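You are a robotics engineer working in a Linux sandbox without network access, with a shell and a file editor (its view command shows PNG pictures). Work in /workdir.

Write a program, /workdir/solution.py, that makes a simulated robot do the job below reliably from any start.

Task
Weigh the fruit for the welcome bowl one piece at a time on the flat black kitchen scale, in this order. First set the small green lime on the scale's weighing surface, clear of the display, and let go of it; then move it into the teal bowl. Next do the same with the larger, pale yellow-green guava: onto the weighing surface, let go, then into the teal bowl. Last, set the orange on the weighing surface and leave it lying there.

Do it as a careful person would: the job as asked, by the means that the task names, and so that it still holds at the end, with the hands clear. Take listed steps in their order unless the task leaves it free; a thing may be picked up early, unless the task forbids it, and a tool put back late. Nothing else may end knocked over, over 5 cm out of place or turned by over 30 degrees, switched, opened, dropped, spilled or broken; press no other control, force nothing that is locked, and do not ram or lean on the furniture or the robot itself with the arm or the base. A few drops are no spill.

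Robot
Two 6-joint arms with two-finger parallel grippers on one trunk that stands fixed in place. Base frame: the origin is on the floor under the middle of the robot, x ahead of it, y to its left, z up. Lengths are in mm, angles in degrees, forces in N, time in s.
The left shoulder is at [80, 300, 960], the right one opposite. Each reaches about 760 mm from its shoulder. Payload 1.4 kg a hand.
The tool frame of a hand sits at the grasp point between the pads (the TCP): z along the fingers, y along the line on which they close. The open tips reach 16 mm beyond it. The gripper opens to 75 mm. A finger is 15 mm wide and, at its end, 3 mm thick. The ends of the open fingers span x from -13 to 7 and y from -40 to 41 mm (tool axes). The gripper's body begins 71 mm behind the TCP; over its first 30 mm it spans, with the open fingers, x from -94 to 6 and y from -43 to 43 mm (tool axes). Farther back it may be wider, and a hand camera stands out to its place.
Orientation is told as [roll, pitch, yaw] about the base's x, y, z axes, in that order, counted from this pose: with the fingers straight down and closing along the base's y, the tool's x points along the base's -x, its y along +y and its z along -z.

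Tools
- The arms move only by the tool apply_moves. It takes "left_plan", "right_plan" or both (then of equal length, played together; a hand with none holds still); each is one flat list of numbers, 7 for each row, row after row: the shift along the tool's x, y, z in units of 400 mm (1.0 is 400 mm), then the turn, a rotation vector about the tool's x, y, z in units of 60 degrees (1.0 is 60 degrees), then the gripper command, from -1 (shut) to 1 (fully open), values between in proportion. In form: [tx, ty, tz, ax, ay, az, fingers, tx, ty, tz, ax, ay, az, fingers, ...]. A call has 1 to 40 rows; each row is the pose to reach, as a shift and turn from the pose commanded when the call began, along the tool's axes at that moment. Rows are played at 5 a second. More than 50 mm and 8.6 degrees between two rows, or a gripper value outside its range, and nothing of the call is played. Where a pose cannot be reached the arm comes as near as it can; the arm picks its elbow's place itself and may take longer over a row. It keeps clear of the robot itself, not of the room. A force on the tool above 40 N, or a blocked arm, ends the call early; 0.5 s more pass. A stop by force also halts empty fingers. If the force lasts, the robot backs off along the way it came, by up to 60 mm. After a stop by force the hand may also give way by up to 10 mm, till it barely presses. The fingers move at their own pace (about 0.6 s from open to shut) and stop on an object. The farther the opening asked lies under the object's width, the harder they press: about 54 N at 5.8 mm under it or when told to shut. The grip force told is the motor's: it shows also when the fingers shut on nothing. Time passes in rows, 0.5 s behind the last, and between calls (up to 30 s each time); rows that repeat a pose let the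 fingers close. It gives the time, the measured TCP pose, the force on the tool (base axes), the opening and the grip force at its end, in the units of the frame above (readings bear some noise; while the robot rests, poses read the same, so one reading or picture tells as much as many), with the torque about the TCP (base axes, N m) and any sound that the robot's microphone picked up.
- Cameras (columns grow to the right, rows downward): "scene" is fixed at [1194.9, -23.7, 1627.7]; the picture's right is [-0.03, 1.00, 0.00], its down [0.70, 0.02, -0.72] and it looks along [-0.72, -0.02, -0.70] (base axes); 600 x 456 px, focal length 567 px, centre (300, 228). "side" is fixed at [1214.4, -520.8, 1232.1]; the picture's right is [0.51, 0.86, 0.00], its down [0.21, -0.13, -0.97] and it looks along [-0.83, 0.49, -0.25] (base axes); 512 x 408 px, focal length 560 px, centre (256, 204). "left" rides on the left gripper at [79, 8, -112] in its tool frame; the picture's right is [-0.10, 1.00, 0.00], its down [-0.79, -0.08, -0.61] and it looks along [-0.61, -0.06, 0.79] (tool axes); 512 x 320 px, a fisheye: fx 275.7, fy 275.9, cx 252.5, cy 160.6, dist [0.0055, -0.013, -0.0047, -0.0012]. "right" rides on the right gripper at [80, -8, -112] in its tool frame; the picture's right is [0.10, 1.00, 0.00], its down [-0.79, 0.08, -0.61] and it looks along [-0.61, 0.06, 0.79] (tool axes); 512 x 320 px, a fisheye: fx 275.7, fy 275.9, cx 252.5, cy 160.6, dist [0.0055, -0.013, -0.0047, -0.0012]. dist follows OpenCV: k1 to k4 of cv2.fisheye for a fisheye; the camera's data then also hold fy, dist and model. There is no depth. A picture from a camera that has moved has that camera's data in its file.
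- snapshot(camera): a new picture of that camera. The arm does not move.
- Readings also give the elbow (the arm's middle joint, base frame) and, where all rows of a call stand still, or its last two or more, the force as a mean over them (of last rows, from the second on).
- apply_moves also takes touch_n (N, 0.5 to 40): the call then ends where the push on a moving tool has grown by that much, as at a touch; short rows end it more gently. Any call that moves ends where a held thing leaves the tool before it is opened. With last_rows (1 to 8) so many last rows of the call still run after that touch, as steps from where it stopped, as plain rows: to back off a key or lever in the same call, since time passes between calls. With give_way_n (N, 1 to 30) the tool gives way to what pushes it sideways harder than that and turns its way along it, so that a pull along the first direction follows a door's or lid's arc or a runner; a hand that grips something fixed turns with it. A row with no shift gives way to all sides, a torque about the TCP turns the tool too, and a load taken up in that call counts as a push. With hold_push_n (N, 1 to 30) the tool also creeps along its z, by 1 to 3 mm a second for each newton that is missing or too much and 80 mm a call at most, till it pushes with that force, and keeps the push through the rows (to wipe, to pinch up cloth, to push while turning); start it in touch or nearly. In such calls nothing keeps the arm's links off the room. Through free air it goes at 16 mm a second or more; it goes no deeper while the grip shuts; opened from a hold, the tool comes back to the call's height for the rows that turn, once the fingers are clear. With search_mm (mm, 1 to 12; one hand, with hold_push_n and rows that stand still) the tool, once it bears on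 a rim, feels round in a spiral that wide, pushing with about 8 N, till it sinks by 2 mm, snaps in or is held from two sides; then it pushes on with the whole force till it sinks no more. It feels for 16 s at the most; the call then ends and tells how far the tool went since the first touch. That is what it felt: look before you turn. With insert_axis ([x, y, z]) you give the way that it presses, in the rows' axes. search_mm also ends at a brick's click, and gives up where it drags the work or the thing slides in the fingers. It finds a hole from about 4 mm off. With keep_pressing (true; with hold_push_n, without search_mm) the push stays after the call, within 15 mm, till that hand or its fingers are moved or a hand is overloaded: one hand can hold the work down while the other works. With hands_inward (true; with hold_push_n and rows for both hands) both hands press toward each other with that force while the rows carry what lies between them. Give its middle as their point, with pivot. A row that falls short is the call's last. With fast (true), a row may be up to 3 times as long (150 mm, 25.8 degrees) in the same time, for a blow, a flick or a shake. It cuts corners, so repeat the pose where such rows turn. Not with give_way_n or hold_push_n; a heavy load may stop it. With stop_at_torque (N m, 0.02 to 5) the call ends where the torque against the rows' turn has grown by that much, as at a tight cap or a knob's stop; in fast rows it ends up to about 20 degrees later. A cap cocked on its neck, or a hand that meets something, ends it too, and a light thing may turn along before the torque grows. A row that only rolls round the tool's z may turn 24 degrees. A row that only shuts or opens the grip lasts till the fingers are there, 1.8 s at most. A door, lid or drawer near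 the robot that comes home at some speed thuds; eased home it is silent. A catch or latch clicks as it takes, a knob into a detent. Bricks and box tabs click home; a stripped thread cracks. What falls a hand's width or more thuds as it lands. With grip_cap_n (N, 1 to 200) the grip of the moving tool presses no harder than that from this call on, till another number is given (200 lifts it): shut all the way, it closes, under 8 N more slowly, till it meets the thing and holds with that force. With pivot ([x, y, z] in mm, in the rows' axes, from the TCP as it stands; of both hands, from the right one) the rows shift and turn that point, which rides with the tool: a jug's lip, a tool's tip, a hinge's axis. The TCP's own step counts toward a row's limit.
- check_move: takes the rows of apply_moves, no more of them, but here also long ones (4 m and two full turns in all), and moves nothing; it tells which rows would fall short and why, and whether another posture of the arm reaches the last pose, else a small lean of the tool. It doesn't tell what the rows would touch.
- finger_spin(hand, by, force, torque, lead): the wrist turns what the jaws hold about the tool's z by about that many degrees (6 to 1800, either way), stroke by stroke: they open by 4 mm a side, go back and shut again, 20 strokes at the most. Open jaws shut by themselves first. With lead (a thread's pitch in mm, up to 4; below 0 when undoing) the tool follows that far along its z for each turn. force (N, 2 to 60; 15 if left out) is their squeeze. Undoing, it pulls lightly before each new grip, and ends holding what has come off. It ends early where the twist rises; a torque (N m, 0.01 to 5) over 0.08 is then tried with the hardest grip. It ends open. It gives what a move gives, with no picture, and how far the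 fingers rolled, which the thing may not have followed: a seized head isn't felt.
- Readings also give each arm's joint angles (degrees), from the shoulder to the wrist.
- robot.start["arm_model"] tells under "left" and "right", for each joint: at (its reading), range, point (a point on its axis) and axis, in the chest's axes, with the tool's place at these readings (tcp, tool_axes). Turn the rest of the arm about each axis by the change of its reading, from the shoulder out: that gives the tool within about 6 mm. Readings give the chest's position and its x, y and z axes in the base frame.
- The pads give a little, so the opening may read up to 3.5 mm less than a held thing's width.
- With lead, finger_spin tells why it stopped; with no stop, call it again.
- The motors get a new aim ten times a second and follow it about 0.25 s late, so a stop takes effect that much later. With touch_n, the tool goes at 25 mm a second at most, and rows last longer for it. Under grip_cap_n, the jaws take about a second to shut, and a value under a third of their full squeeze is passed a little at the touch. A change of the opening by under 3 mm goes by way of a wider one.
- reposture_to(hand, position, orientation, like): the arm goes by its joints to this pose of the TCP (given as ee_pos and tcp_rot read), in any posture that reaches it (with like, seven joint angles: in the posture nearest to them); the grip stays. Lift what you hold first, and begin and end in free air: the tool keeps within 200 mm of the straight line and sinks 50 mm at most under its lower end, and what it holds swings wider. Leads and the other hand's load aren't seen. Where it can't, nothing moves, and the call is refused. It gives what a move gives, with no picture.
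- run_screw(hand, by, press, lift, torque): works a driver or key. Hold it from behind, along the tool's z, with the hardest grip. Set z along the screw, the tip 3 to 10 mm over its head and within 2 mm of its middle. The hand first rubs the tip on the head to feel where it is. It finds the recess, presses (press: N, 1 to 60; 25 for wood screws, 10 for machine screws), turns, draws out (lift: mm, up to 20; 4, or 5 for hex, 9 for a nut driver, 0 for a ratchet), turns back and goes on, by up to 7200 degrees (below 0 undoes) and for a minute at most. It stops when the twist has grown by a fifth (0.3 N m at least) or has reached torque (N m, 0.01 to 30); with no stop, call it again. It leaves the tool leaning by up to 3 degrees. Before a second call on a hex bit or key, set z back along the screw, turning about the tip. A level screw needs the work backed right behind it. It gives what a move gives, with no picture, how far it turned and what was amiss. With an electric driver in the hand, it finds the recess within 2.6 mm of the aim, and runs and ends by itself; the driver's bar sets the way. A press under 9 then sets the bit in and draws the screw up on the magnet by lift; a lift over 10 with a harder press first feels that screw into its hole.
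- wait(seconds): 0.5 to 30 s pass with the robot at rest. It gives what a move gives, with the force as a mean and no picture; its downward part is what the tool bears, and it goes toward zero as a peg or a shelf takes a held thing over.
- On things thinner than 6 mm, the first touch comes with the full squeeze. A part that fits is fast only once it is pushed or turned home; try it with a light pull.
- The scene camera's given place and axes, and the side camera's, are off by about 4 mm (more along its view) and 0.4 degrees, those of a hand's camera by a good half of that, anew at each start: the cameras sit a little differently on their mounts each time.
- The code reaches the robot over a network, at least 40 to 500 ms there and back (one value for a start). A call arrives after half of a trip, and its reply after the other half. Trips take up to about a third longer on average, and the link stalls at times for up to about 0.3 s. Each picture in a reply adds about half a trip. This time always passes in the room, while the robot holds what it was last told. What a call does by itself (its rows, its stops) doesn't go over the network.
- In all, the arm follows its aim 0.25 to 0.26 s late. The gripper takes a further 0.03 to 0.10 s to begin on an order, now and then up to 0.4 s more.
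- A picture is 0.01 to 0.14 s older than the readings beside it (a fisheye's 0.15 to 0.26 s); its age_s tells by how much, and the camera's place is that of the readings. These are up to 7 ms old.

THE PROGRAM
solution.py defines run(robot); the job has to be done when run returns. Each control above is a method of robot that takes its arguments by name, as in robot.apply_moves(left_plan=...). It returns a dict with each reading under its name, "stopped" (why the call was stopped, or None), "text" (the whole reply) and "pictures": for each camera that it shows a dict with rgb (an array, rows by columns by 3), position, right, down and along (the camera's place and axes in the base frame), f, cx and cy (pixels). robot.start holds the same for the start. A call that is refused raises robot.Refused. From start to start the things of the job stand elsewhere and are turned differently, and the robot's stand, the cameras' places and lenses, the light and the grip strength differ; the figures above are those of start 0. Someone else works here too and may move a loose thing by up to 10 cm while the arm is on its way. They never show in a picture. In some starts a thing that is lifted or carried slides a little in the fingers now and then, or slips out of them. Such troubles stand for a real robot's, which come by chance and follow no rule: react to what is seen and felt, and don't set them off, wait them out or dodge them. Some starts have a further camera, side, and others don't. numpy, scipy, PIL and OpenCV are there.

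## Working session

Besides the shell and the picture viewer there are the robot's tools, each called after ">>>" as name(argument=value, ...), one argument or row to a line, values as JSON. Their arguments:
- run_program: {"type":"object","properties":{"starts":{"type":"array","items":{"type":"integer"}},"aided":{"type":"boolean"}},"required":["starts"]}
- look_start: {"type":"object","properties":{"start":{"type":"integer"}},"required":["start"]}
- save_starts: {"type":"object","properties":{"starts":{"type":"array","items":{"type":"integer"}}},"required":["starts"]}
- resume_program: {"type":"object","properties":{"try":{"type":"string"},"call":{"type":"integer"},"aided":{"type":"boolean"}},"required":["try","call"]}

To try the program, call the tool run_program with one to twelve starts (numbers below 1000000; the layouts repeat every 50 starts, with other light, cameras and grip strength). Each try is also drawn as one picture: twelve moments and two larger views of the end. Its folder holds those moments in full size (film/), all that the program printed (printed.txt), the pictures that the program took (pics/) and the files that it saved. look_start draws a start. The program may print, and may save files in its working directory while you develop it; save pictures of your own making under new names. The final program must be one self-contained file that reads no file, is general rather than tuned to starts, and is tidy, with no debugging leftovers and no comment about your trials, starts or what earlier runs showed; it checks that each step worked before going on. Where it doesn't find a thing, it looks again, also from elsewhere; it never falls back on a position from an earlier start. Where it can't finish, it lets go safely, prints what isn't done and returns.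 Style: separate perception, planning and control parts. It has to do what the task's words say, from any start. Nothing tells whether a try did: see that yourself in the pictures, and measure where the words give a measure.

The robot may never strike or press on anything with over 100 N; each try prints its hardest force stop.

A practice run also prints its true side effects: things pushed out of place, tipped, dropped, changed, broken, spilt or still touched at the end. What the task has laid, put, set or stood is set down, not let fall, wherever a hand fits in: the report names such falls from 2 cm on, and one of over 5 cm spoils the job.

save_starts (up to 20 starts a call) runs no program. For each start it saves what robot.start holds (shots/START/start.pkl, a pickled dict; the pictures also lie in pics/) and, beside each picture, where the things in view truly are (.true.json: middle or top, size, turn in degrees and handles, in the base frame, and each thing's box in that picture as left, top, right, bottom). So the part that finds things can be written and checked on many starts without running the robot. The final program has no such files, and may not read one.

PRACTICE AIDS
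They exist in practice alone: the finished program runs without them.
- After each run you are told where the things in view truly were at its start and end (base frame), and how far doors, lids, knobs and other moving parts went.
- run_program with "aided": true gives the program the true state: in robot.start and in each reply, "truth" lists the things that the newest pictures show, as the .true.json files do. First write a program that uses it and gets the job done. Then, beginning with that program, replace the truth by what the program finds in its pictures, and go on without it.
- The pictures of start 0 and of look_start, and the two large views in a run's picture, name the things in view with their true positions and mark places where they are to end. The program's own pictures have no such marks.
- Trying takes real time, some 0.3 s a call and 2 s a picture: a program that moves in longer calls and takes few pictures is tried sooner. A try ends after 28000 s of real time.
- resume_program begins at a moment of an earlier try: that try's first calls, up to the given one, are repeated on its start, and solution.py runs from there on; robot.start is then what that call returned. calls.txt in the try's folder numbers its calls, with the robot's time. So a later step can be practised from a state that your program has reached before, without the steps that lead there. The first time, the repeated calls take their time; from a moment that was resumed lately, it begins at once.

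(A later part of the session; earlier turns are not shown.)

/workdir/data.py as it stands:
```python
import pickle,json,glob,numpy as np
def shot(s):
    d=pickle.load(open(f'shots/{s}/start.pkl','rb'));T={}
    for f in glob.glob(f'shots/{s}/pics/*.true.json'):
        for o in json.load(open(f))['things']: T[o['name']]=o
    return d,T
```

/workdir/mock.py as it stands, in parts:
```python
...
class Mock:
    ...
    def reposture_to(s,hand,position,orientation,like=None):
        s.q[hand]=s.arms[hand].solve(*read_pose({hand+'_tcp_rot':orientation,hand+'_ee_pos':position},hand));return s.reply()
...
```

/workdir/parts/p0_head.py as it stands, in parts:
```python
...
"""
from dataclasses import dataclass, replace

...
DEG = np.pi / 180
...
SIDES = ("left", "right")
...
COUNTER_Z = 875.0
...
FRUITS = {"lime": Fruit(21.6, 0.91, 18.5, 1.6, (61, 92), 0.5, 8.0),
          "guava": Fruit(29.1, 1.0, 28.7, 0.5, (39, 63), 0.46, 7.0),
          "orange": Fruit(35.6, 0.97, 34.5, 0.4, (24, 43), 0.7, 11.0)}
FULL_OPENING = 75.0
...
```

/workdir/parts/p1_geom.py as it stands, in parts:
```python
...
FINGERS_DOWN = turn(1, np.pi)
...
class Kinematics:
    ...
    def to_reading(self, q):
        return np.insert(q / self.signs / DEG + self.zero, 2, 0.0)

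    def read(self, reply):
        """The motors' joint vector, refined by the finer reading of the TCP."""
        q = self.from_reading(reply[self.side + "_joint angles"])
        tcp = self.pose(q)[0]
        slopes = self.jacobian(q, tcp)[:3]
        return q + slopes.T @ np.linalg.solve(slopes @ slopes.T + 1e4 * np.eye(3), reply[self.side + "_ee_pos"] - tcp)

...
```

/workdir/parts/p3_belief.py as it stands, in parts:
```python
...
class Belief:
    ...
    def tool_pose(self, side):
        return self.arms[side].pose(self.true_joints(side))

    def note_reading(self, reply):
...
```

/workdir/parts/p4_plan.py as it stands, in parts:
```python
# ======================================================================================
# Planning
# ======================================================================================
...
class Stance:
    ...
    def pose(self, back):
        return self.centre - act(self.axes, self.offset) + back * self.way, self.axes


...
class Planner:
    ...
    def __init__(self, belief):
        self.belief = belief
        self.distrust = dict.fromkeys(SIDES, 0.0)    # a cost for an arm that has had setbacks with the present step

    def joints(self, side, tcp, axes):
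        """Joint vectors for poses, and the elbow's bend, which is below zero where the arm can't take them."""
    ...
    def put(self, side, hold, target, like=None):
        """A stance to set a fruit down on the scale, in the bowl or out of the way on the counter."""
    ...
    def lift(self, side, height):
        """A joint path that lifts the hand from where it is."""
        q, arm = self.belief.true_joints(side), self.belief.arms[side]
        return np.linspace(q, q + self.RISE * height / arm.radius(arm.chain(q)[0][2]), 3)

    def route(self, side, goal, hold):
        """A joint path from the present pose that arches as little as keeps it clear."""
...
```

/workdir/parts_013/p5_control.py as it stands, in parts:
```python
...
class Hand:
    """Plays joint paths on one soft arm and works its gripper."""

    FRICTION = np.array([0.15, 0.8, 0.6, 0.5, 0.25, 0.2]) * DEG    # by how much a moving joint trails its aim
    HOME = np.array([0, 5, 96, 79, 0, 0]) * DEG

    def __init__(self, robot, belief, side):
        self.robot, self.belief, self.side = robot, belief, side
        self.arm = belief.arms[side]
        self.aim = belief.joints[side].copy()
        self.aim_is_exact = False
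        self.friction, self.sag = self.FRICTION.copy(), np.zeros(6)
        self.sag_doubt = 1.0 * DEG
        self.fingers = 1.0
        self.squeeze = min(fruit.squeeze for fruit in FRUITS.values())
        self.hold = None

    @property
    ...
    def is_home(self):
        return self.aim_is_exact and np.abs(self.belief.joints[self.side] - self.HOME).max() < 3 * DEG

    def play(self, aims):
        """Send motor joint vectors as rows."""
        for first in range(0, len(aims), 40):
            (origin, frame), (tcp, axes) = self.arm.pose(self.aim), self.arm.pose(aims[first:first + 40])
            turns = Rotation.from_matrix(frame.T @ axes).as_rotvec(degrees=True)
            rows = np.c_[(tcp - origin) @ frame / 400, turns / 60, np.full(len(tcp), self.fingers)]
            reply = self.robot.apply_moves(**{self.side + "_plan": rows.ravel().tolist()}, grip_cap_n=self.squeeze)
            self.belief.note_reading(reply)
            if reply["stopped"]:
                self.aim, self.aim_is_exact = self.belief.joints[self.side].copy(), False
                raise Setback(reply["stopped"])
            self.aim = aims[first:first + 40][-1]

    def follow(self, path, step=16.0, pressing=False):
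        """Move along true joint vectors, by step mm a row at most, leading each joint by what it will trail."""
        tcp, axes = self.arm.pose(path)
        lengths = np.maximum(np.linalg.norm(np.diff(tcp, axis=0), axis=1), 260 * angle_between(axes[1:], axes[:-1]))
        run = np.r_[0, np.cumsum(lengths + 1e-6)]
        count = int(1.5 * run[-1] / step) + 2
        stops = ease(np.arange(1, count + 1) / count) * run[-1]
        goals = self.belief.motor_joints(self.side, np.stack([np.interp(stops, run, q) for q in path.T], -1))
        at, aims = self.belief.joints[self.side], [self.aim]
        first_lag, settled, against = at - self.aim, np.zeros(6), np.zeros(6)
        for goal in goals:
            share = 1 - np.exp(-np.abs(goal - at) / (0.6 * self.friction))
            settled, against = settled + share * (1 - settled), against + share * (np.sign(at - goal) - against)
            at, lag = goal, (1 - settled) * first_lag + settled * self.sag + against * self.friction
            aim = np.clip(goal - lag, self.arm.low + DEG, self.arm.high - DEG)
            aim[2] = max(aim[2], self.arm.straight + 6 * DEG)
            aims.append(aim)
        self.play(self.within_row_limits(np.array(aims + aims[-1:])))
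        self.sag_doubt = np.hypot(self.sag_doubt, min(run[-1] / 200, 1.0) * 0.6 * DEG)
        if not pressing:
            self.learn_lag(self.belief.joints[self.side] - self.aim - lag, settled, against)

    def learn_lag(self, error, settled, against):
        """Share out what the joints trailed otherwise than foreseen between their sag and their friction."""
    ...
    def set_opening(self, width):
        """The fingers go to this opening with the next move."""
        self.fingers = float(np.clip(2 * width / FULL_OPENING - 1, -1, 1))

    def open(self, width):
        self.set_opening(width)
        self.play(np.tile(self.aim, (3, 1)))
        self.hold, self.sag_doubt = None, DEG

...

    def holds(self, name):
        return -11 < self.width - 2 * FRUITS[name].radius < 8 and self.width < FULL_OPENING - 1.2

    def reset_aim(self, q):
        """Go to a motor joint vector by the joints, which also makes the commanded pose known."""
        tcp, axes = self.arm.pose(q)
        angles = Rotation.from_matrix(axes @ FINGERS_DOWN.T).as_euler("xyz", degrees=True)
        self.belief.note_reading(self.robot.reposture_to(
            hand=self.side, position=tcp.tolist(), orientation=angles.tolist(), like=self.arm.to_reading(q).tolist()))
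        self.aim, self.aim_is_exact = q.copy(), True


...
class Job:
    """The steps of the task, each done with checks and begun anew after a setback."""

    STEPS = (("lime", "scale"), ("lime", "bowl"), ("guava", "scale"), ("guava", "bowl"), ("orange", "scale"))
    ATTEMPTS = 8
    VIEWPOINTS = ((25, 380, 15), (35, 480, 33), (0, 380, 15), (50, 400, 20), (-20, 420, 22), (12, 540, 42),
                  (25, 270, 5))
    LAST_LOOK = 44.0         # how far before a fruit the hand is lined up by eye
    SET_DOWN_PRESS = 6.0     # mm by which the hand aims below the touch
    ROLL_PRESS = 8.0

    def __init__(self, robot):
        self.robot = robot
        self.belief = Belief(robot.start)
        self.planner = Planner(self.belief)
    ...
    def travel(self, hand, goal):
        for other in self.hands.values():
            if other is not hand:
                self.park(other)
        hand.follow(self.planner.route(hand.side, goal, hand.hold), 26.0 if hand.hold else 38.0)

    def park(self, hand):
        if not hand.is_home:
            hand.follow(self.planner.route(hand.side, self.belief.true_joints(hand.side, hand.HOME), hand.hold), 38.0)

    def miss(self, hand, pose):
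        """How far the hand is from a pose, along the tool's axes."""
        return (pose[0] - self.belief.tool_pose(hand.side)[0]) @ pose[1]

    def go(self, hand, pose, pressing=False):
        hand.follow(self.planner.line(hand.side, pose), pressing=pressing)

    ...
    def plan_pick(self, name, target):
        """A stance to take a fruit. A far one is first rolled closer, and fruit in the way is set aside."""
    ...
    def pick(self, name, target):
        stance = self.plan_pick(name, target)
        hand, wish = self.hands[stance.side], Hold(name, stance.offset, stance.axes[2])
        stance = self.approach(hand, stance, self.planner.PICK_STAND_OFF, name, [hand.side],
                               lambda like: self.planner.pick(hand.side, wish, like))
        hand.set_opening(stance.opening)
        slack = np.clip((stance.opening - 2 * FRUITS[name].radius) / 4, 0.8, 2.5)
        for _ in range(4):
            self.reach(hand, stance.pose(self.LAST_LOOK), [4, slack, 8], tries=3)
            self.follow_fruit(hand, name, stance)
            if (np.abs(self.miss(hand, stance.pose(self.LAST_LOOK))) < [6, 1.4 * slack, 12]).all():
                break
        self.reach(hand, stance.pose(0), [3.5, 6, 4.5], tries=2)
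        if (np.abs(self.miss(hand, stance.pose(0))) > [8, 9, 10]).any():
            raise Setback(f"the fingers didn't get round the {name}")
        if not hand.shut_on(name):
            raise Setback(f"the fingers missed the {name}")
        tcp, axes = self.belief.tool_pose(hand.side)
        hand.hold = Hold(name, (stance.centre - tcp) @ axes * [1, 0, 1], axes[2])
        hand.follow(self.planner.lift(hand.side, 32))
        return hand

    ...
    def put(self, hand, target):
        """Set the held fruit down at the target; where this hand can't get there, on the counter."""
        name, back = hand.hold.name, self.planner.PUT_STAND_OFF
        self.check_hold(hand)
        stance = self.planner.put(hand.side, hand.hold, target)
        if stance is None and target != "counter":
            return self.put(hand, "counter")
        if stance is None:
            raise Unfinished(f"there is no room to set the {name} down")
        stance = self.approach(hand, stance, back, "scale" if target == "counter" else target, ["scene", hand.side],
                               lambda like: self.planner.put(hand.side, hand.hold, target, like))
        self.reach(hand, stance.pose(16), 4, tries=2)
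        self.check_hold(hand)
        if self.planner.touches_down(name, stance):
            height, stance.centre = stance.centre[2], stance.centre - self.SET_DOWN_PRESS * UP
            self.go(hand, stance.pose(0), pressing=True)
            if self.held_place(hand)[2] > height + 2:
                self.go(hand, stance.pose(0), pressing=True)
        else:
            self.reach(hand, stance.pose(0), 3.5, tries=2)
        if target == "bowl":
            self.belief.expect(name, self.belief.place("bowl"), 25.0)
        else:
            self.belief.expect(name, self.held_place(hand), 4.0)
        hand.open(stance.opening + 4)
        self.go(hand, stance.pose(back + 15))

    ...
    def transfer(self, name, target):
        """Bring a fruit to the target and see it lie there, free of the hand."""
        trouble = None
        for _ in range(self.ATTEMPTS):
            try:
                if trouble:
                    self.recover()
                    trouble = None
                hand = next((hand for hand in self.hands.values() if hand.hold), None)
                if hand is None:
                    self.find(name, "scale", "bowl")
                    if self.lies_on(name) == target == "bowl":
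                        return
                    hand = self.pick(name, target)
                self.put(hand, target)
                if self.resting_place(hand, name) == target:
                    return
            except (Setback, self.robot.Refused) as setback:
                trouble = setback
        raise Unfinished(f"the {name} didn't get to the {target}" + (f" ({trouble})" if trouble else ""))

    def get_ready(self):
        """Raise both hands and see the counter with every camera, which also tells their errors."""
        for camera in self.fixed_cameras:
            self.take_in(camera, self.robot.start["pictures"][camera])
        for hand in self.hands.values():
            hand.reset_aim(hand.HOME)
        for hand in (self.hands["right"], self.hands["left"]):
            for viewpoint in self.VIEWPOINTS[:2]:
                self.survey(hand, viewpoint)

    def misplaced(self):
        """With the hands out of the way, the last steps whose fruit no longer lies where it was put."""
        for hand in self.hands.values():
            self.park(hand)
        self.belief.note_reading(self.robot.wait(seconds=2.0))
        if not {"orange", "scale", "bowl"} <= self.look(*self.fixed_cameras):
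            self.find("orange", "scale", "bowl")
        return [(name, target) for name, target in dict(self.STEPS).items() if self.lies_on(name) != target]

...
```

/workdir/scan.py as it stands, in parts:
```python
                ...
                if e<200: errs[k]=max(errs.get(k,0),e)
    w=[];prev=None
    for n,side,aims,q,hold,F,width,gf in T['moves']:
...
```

```bash
cd /workdir && python - <<'E'
def sub(f,a,b):
    s=open(f).read();assert s.count(a)==1,(f,a,s.count(a));open(f,'w').write(s.replace(a,b))
C='parts/p5_control.py'
sub(C,'''    HOME = np.array([0, 5, 96, 79, 0, 0]) * DEG
''','''    HOME = np.array([0, 5, 96, 79, 0, 0]) * DEG
    LARGEST_LAG = 5 * DEG    # in free air; a joint that trails more isn't aimed where it is thought to be
    TOUCH = 2.5              # N with which the fingers feel for a fruit
    FINGER_STEP = 3.3        # the least change of the opening that the gripper makes directly
''')
sub(C,'''        self.squeeze = min(fruit.squeeze for fruit in FRUITS.values())
''','''        self.squeeze = min(fruit.squeeze for fruit in FRUITS.values())
        self.grip_force = 0.0
''')
sub(C,'return self.aim_is_exact and np.abs(','return np.abs(')
sub(C,'''            self.belief.note_reading(reply)
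            if reply["stopped"]:
''','''            self.belief.note_reading(reply)
            self.grip_force = reply[self.side + "_gripper_force"]
            self.aim_is_exact &= "out of reach" not in reply["text"]
            if reply["stopped"]:
''')
sub(C,'''        if not pressing:
            self.learn_lag(self.belief.joints[self.side] - self.aim - lag, settled, against)
''','''        trail = self.belief.joints[self.side] - self.aim
        self.aim_is_exact &= pressing or np.abs(trail).max() < self.LARGEST_LAG
        if self.aim_is_exact and not pressing:
            self.learn_lag(trail - lag, settled, against)
''')
s=open(C).read();a=s.index('    def open(self, width)');b=s.index('    def holds(')
s=s[:a]+'''    def move_fingers(self, width):
        self.set_opening(width)
        self.play(np.tile(self.aim, (3, 1)))
        self.sag_doubt = DEG

    def open(self, width):
        self.move_fingers(width)
        self.hold = None

    def shut_on(self, name):
        """Feel for a fruit in short steps, which bound the first squeeze, then grip it. Tells whether it is held."""
        fruit, self.squeeze = FRUITS[name], self.TOUCH
        asked = 2 * (fruit.radius + fruit.roundness) - 6
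        for _ in range(5):
            self.move_fingers(asked)
            asked = min(asked, self.width) - self.FINGER_STEP
            if self.grip_force > self.TOUCH / 2:
                break
        self.squeeze = fruit.squeeze
        self.move_fingers(asked)
        held = self.holds(name) and self.grip_force > self.TOUCH / 2
        self.set_opening(0.0 if held else asked)
        return held

'''+s[b:]
a=s.index('    def reset_aim(');b=s.index('# ======================================================================================\n# Control: the job')
s=s[:a]+'''    def fix_aim(self):
        """Where the commanded pose is in doubt, command the present one anew. The hand has to be in free air."""
        if self.aim_is_exact:
            return
        q = np.clip(self.belief.joints[self.side], self.arm.low + DEG, self.arm.high - DEG)
        tcp, axes = self.arm.pose(q)
        angles = Rotation.from_matrix(axes @ FINGERS_DOWN.T).as_euler("xyz", degrees=True)
        with suppress(self.robot.Refused):
            reply = self.robot.reposture_to(hand=self.side, position=tcp.tolist(), orientation=angles.tolist(),
                                            like=self.arm.to_reading(q).tolist())
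            self.belief.note_reading(reply)
            self.aim, self.aim_is_exact = q, not reply["stopped"]
            self.sag, self.sag_doubt = np.zeros(6), DEG


'''+s[b:]
open(C,'w').write(s)
sub('parts/p0_head.py','from dataclasses import','from contextlib import suppress\nfrom dataclasses import')
sub(C,'''                self.park(other)
        hand.follow(''','''                self.park(other)
        hand.fix_aim()
        hand.follow(''')
sub(C,'''        if not hand.is_home:
            hand.follow(self.planner.route(''','''        if not hand.is_home:
            hand.fix_aim()
            hand.follow(self.planner.route(''')
sub(C,'''        """Set the held fruit down at the target; where this hand can't get there, on the counter."""''','''        """Set the held fruit down at the target. Where this hand can't get there, it is set down for another go."""''')
sub(C,'''        if stance is None and target != "counter":
            return self.put(hand, "counter")
''','''        if stance is None and target != "counter":
            return self.put(hand, "scale" if target == "bowl" else "counter")
''')
sub(C,'''        stance = self.plan_pick(name, target)
        hand, wish''','''        stance = self.plan_pick(name, target)
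        self.planner.distrust[stance.side] += self.DISTRUST
        hand, wish''')
sub(C,'''    ATTEMPTS = 8
''','''    ATTEMPTS = 8
    DISTRUST = 12.0          # the cost by which each attempt speaks for the other arm at the next one
''')
sub('parts/p4_plan.py','# a cost for an arm that has had setbacks with the present step','# a cost for an arm that has already tried the present step')
sub(C,'''        trouble = None
        for _ in range(self.ATTEMPTS):
            try:
                if trouble:''','''        trouble, self.planner.distrust = None, dict.fromkeys(SIDES, 0.0)
        for _ in range(self.ATTEMPTS):
            try:
                if trouble:''')
sub(C,'''            if not hand.is_home:
                if not hand.hold and 5 < hand.width < FULL_OPENING - 2:
                    hand.open(hand.width + 12)
                if self.belief.tool_pose(hand.side)[0][2] < COUNTER_Z + 150:
                    hand.follow(self.planner.lift(hand.side, 50))
                if not hand.aim_is_exact:
                    hand.reset_aim(hand.aim)
''','''            if not hand.hold and 5 < hand.width < FULL_OPENING - 2 and not hand.is_home:
                hand.open(hand.width + 16)
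            if self.belief.tool_pose(hand.side)[0][2] < COUNTER_Z + 100:
                hand.follow(self.planner.lift(hand.side, 55))
            hand.aim_is_exact = False
''')
sub(C,'''            hand.reset_aim(hand.HOME)
''','''            self.park(hand)
''')
E
./build.sh; cat mock.py
```

```text
1743 lines
# toy world: exact kinematics, perfect perception; checks control flow and clearances
import glob,sys,time
for f in sorted(glob.glob('/workdir/parts/p[0-5]*.py')): exec(compile(open(f).read(),f,'exec'),globals())
from data import shot
TN={'lime':'lime','guava':'guava','orange':'orange','bowl':'welcome fruit bowl','scale':'kitchen scale','bottle':'body lotion bottle'}
class Mock:
    class Refused(Exception): pass
    def __init__(s,n,seed=None):
        s.start,T=shot(n);s.arms={k:Kinematics(s.start,k) for k in SIDES}
        s.q={k:s.arms[k].read(s.start) for k in SIDES};s.w=dict.fromkeys(SIDES,75.);s.held={}
        s.P={n:np.array(T[TN[n]]['centre'],float) for n in THINGS if TN[n] in T};s.yaw=T['kitchen scale']['yaw']*DEG
        s.n=0;s.ev=[];s.rng=np.random.default_rng(seed) if seed is not None else None;s.low={}
    def reply(s,stopped=None):
        s.n+=1;r={'stopped':stopped}
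        for k in SIDES:
            r[k+'_joint angles']=s.arms[k].to_reading(s.q[k]);r[k+'_ee_pos']=s.arms[k].pose(s.q[k])[0];r[k+'_grip_width']=s.w[k]
        return r
    def drop(s,k,why):
        n,off=s.held.pop(k);b=s.job.belief;c=b.carrier(s.P[n]);z=s.P[n][2]
        if c=='bowl':
            s.P[n]=s.P['bowl']+([25,0,0] if n=='lime' else [-18,8,0])
        s.P[n][2]=b.rest_height(n,s.P[n])[0];s.ev.append('%s %s %s %s fall%.0f'%(k[0],why,n,c,z-s.P[n][2]))
    def apply_moves(s,grip_cap_n=None,**kw):
        (key,rows),=kw.items();k=key[:-5];rows=np.array(rows).reshape(-1,7);a=s.arms[k];o,F=a.pose(s.q[k]);assert len(rows)<=40
        last=(o,F)
        for r in rows:
            p,R=o+F@r[:3]*400,F@spin(r[3:6]*60*DEG)
            assert np.linalg.norm(p-last[0])<=50 and angle_between(R,last[1])<=8.6*DEG
            s.q[k]=a.solve(p,R);want=(r[6]+1)*37.5
            if k in s.held:
                n,off=s.held[k];s.P[n]=p+R@off
                if want>s.w[k]+1: s.drop(k,'put');s.w[k]=want
                elif s.rng is not None and s.rng.random()<.004: s.drop(k,'SLIP');s.w[k]=0;return s.reply('left the tool')
            else:
                for n in FRUITS:
                    off=(s.P[n]-p)@R;rad=FRUITS[n].radius
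                    if want<2*rad-4<s.w[k] and np.abs(off).max()<14: s.held[k]=(n,off*[1,0,1]);want=2*rad-3
                    elif s.w[k]<5 and abs(off[1])<rad+5 and abs(off[0])<12 and -30<off[2]<16 and last[0][2]-s.P[n][2]<rad+8: s.P[n][:2]+=(p-last[0])[:2]/2
                s.w[k]=want
            b=s.job.belief
            if len(b.known)>4:
                near=[n for n in FRUITS if np.linalg.norm(s.P[n]-p)<60]
                c,rr,_=a.balls(s.q[k],s.w[k]);rm=Room(b,near);g=np.array([rm.to_surfaces(c)-rr]+[distance_to(n,c-rm.places[n])-rr for n in rm.places if n!='scale']+[np.maximum(590-c[:,0],415-abs(c[:,1]))+10-rr]);i,j=np.unravel_index(g.argmin(),g.shape)
                if g.min()<2: s.low[s.n]=min(s.low.get(s.n,(9,)),(round(g.min()),(['surf']+[n for n in rm.places if n!='scale']+['flank'])[i],((c[j]-p)@R).round().astype(int).tolist()))
            last=(p,R)
        return s.reply()
    def reposture_to(s,hand,position,orientation,like=None):
        s.q[hand]=s.arms[hand].solve(*read_pose({hand+'_tcp_rot':orientation,hand+'_ee_pos':position},hand));return s.reply()
    def wait(s,seconds): return s.reply()
    def snapshot(s,camera): s.n+=1;return {'pictures':{camera:None}}
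def take_in(j,cam,pic):
    m=j.robot;names=[n for n in m.P if n not in [h.hold.name for h in j.hands.values() if h.hold]]
    for n in names: j.belief.reset(j.belief.mean,j.belief.cov,n,m.P[n],m.yaw if n=='scale' else 0,1.);j.belief.known.add(n)
    return set(names)
Job.take_in=take_in
_i=Job.__init__
def init(j,r):
    _i(j,r);r.job=j
    for h in j.hands.values(): h.FRICTION=h.friction=Hand.FRICTION*.01
Job.__init__=init
_r=Job.roll_closer
def roll(j,n,st): a=j.robot.P[n].copy();_r(j,n,st);j.robot.ev.append('roll %.0f'%np.linalg.norm(a-j.robot.P[n]))
Job.roll_closer=roll
if __name__=='__main__':
    for a in sys.argv[1:]:
        m=Mock(*map(int,a.split(':')));t=time.time();run(m);print(a,'%.0fs'%(time.time()-t),m.n,'; '.join(m.ev),'\n   ',m.low,flush=True)
```

```bash
cd /workdir && python - <<'E'
s=open('mock.py').read()
s=s.replace("r={'stopped':stopped}","r={'stopped':stopped,'text':''}").replace("r[k+'_grip_width']=s.w[k]","r[k+'_grip_width']=s.w[k];r[k+'_gripper_force']=4.*(k in s.held)")
s=s.replace("if want<2*rad-4<s.w[k] and","if want<2*rad-3<s.w[k] and")
open('mock.py','w').write(s)
s=open('scan.py').read()
s=s.replace("    w=[];prev=None","""    lastb={};hs=set()
    for n,cam,pic,b,holds,truth in T['looks']:
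        hs|={h['name'] for h in holds.values() if h}
        for k in b['known']:
            p=b['mean'][b['slots'][k][:2]]
            if k in lastb and np.linalg.norm(p-lastb[k])>14 and k not in hs and n>6: ev.append('B#%d %s %s'%(n,k,(p-lastb[k]).astype(int).tolist()))
            lastb[k]=p
        hs&={h['name'] for h in holds.values() if h}
    w=[];prev=None""")
open('scan.py','w').write(s)
E
python scan.py 013; export OMP_NUM_THREADS=1; python mock.py 28 7 5:1 > o1.txt 2>&1 & python mock.py 32 27 3:2 > o2.txt 2>&1; wait; cat o1.txt o2.txt
```

```text
013_start10029 True  | B#50 lime [2,24] B#92 guava [-44,12] | 
013_start1025 True  | B#56 lime [-2,37] B#98 lime [23,-7] B#99 guava [-25,6] | #72 guava 54.7>53.4
013_start123431 True  | B#51 lime [38,-11] B#83 guava [-20,-6] B#85 guava [10,16] B#94 guava [-19,-6] B#106 guava [-19,-6] B#149 guava [-14,27] | 
013_start173 True  | B#55 lime [23,28] B#94 guava [14,-12] | #68 guava 54.9>53.7
013_start2076 True  | B#51 lime [13,-21] B#92 guava [-15,23] B#95 guava [13,-6] | 
013_start40080 True  | B#92 guava [-32,21] | 
013_start500032 True  | B#53 lime [39,-10] B#199 guava [-12,-29] | 
013_start5028 True  |  | 
013_start524 True  | B#52 lime [4,-29] B#64 guava [-19,-2] B#75 guava [-19,-2] B#116 guava [-32,20] | 
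013_start71 True  | B#94 guava [-38,-12] B#112 lime [13,5] | 
013_start777783 True  | B#53 lime [-2,-14] B#96 guava [-38,-22] B#96 lime [18,5] | 
013_start900034 True  | B#51 lime [-5,14] B#94 guava [-41,17] | 
Done: the lime and the guava are weighed and in the bowl, and the orange lies on the scale.
28 19s 116 l put lime scale fall-7; r put lime bowl fall35; r put guava scale fall-6; r put guava bowl fall22; r put orange scale fall-7 
    {27: (1, 'surf', [4, -22, 13]), 28: (1, 'surf', [4, -31, 13]), 49: (1, 'bowl', [4, 24, -14]), 50: (1, 'bowl', [4, 30, -14]), 87: (1, 'bowl', [4, 34, -28]), 88: (1, 'bowl', [4, 39, -28])}
Done: the lime and the guava are weighed and in the bowl, and the orange lies on the scale.
7 26s 162 l put lime scale fall-7; l put lime bowl fall32; roll 10; roll 20; roll 21; roll 21; r put guava scale fall-6; l put guava bowl fall24; r put orange scale fall-6 
    {27: (1, 'surf', [4, 22, 13]), 28: (1, 'surf', [4, 31, 13]), 48: (0, 'bowl', [4, -24, -14]), 49: (1, 'bowl', [4, 32, -28])}
Done: the lime and the guava are weighed and in the bowl, and the orange lies on the scale.
5:1 19s 116 l put lime scale fall-6; r put lime bowl fall33; r put guava scale fall-6; r put guava bowl fall22; r put orange scale fall-6 
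    {27: (1, 'surf', [4, -22, 13]), 28: (1, 'surf', [4, -31, 13]), 49: (0, 'bowl', [4, -24, -14]), 50: (0, 'bowl', [4, 32, -28]), 87: (1, 'bowl', [4, 34, -28]), 88: (1, 'bowl', [4, 39, -28])}
Done: the lime and the guava are weighed and in the bowl, and the orange lies on the scale.
32 21s 118 l put lime scale fall-6; l put lime bowl fall32; r put guava scale fall-6; l put guava bowl fall23; r put orange scale fall-6 
    {27: (1, 'surf', [4, 22, 13]), 28: (1, 'surf', [4, 31, 13]), 48: (0, 'bowl', [4, -24, -14]), 49: (0, 'bowl', [4, 32, -28])}
Done: the lime and the guava are weighed and in the bowl, and the orange lies on the scale.
27 27s 158 l put lime scale fall-6; r put lime bowl fall-2; r put orange counter fall-6; roll 21; roll 21; r put guava scale fall-6; r put guava bowl fall-2; r put orange scale fall-6 
    {27: (1, 'surf', [4, -22, 13]), 28: (1, 'surf', [4, -31, 13]), 49: (1, 'bowl', [4, 22, 13]), 50: (1, 'bowl', [4, 27, 13]), 60: (1, 'flank', [-78, -48, -60])}
Done: the lime and the guava are weighed and in the bowl, and the orange lies on the scale.
3:2 19s 116 l put lime scale fall-7; l put lime bowl fall31; r put guava scale fall-6; l SLIP guava bowl fall67; r put orange scale fall-6 
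    {27: (1, 'surf', [4, -22, 13]), 28: (1, 'surf', [4, -31, 13]), 48: (0, 'bowl', [4, -24, -14]), 49: (0, 'bowl', [4, 32, -28])}
```

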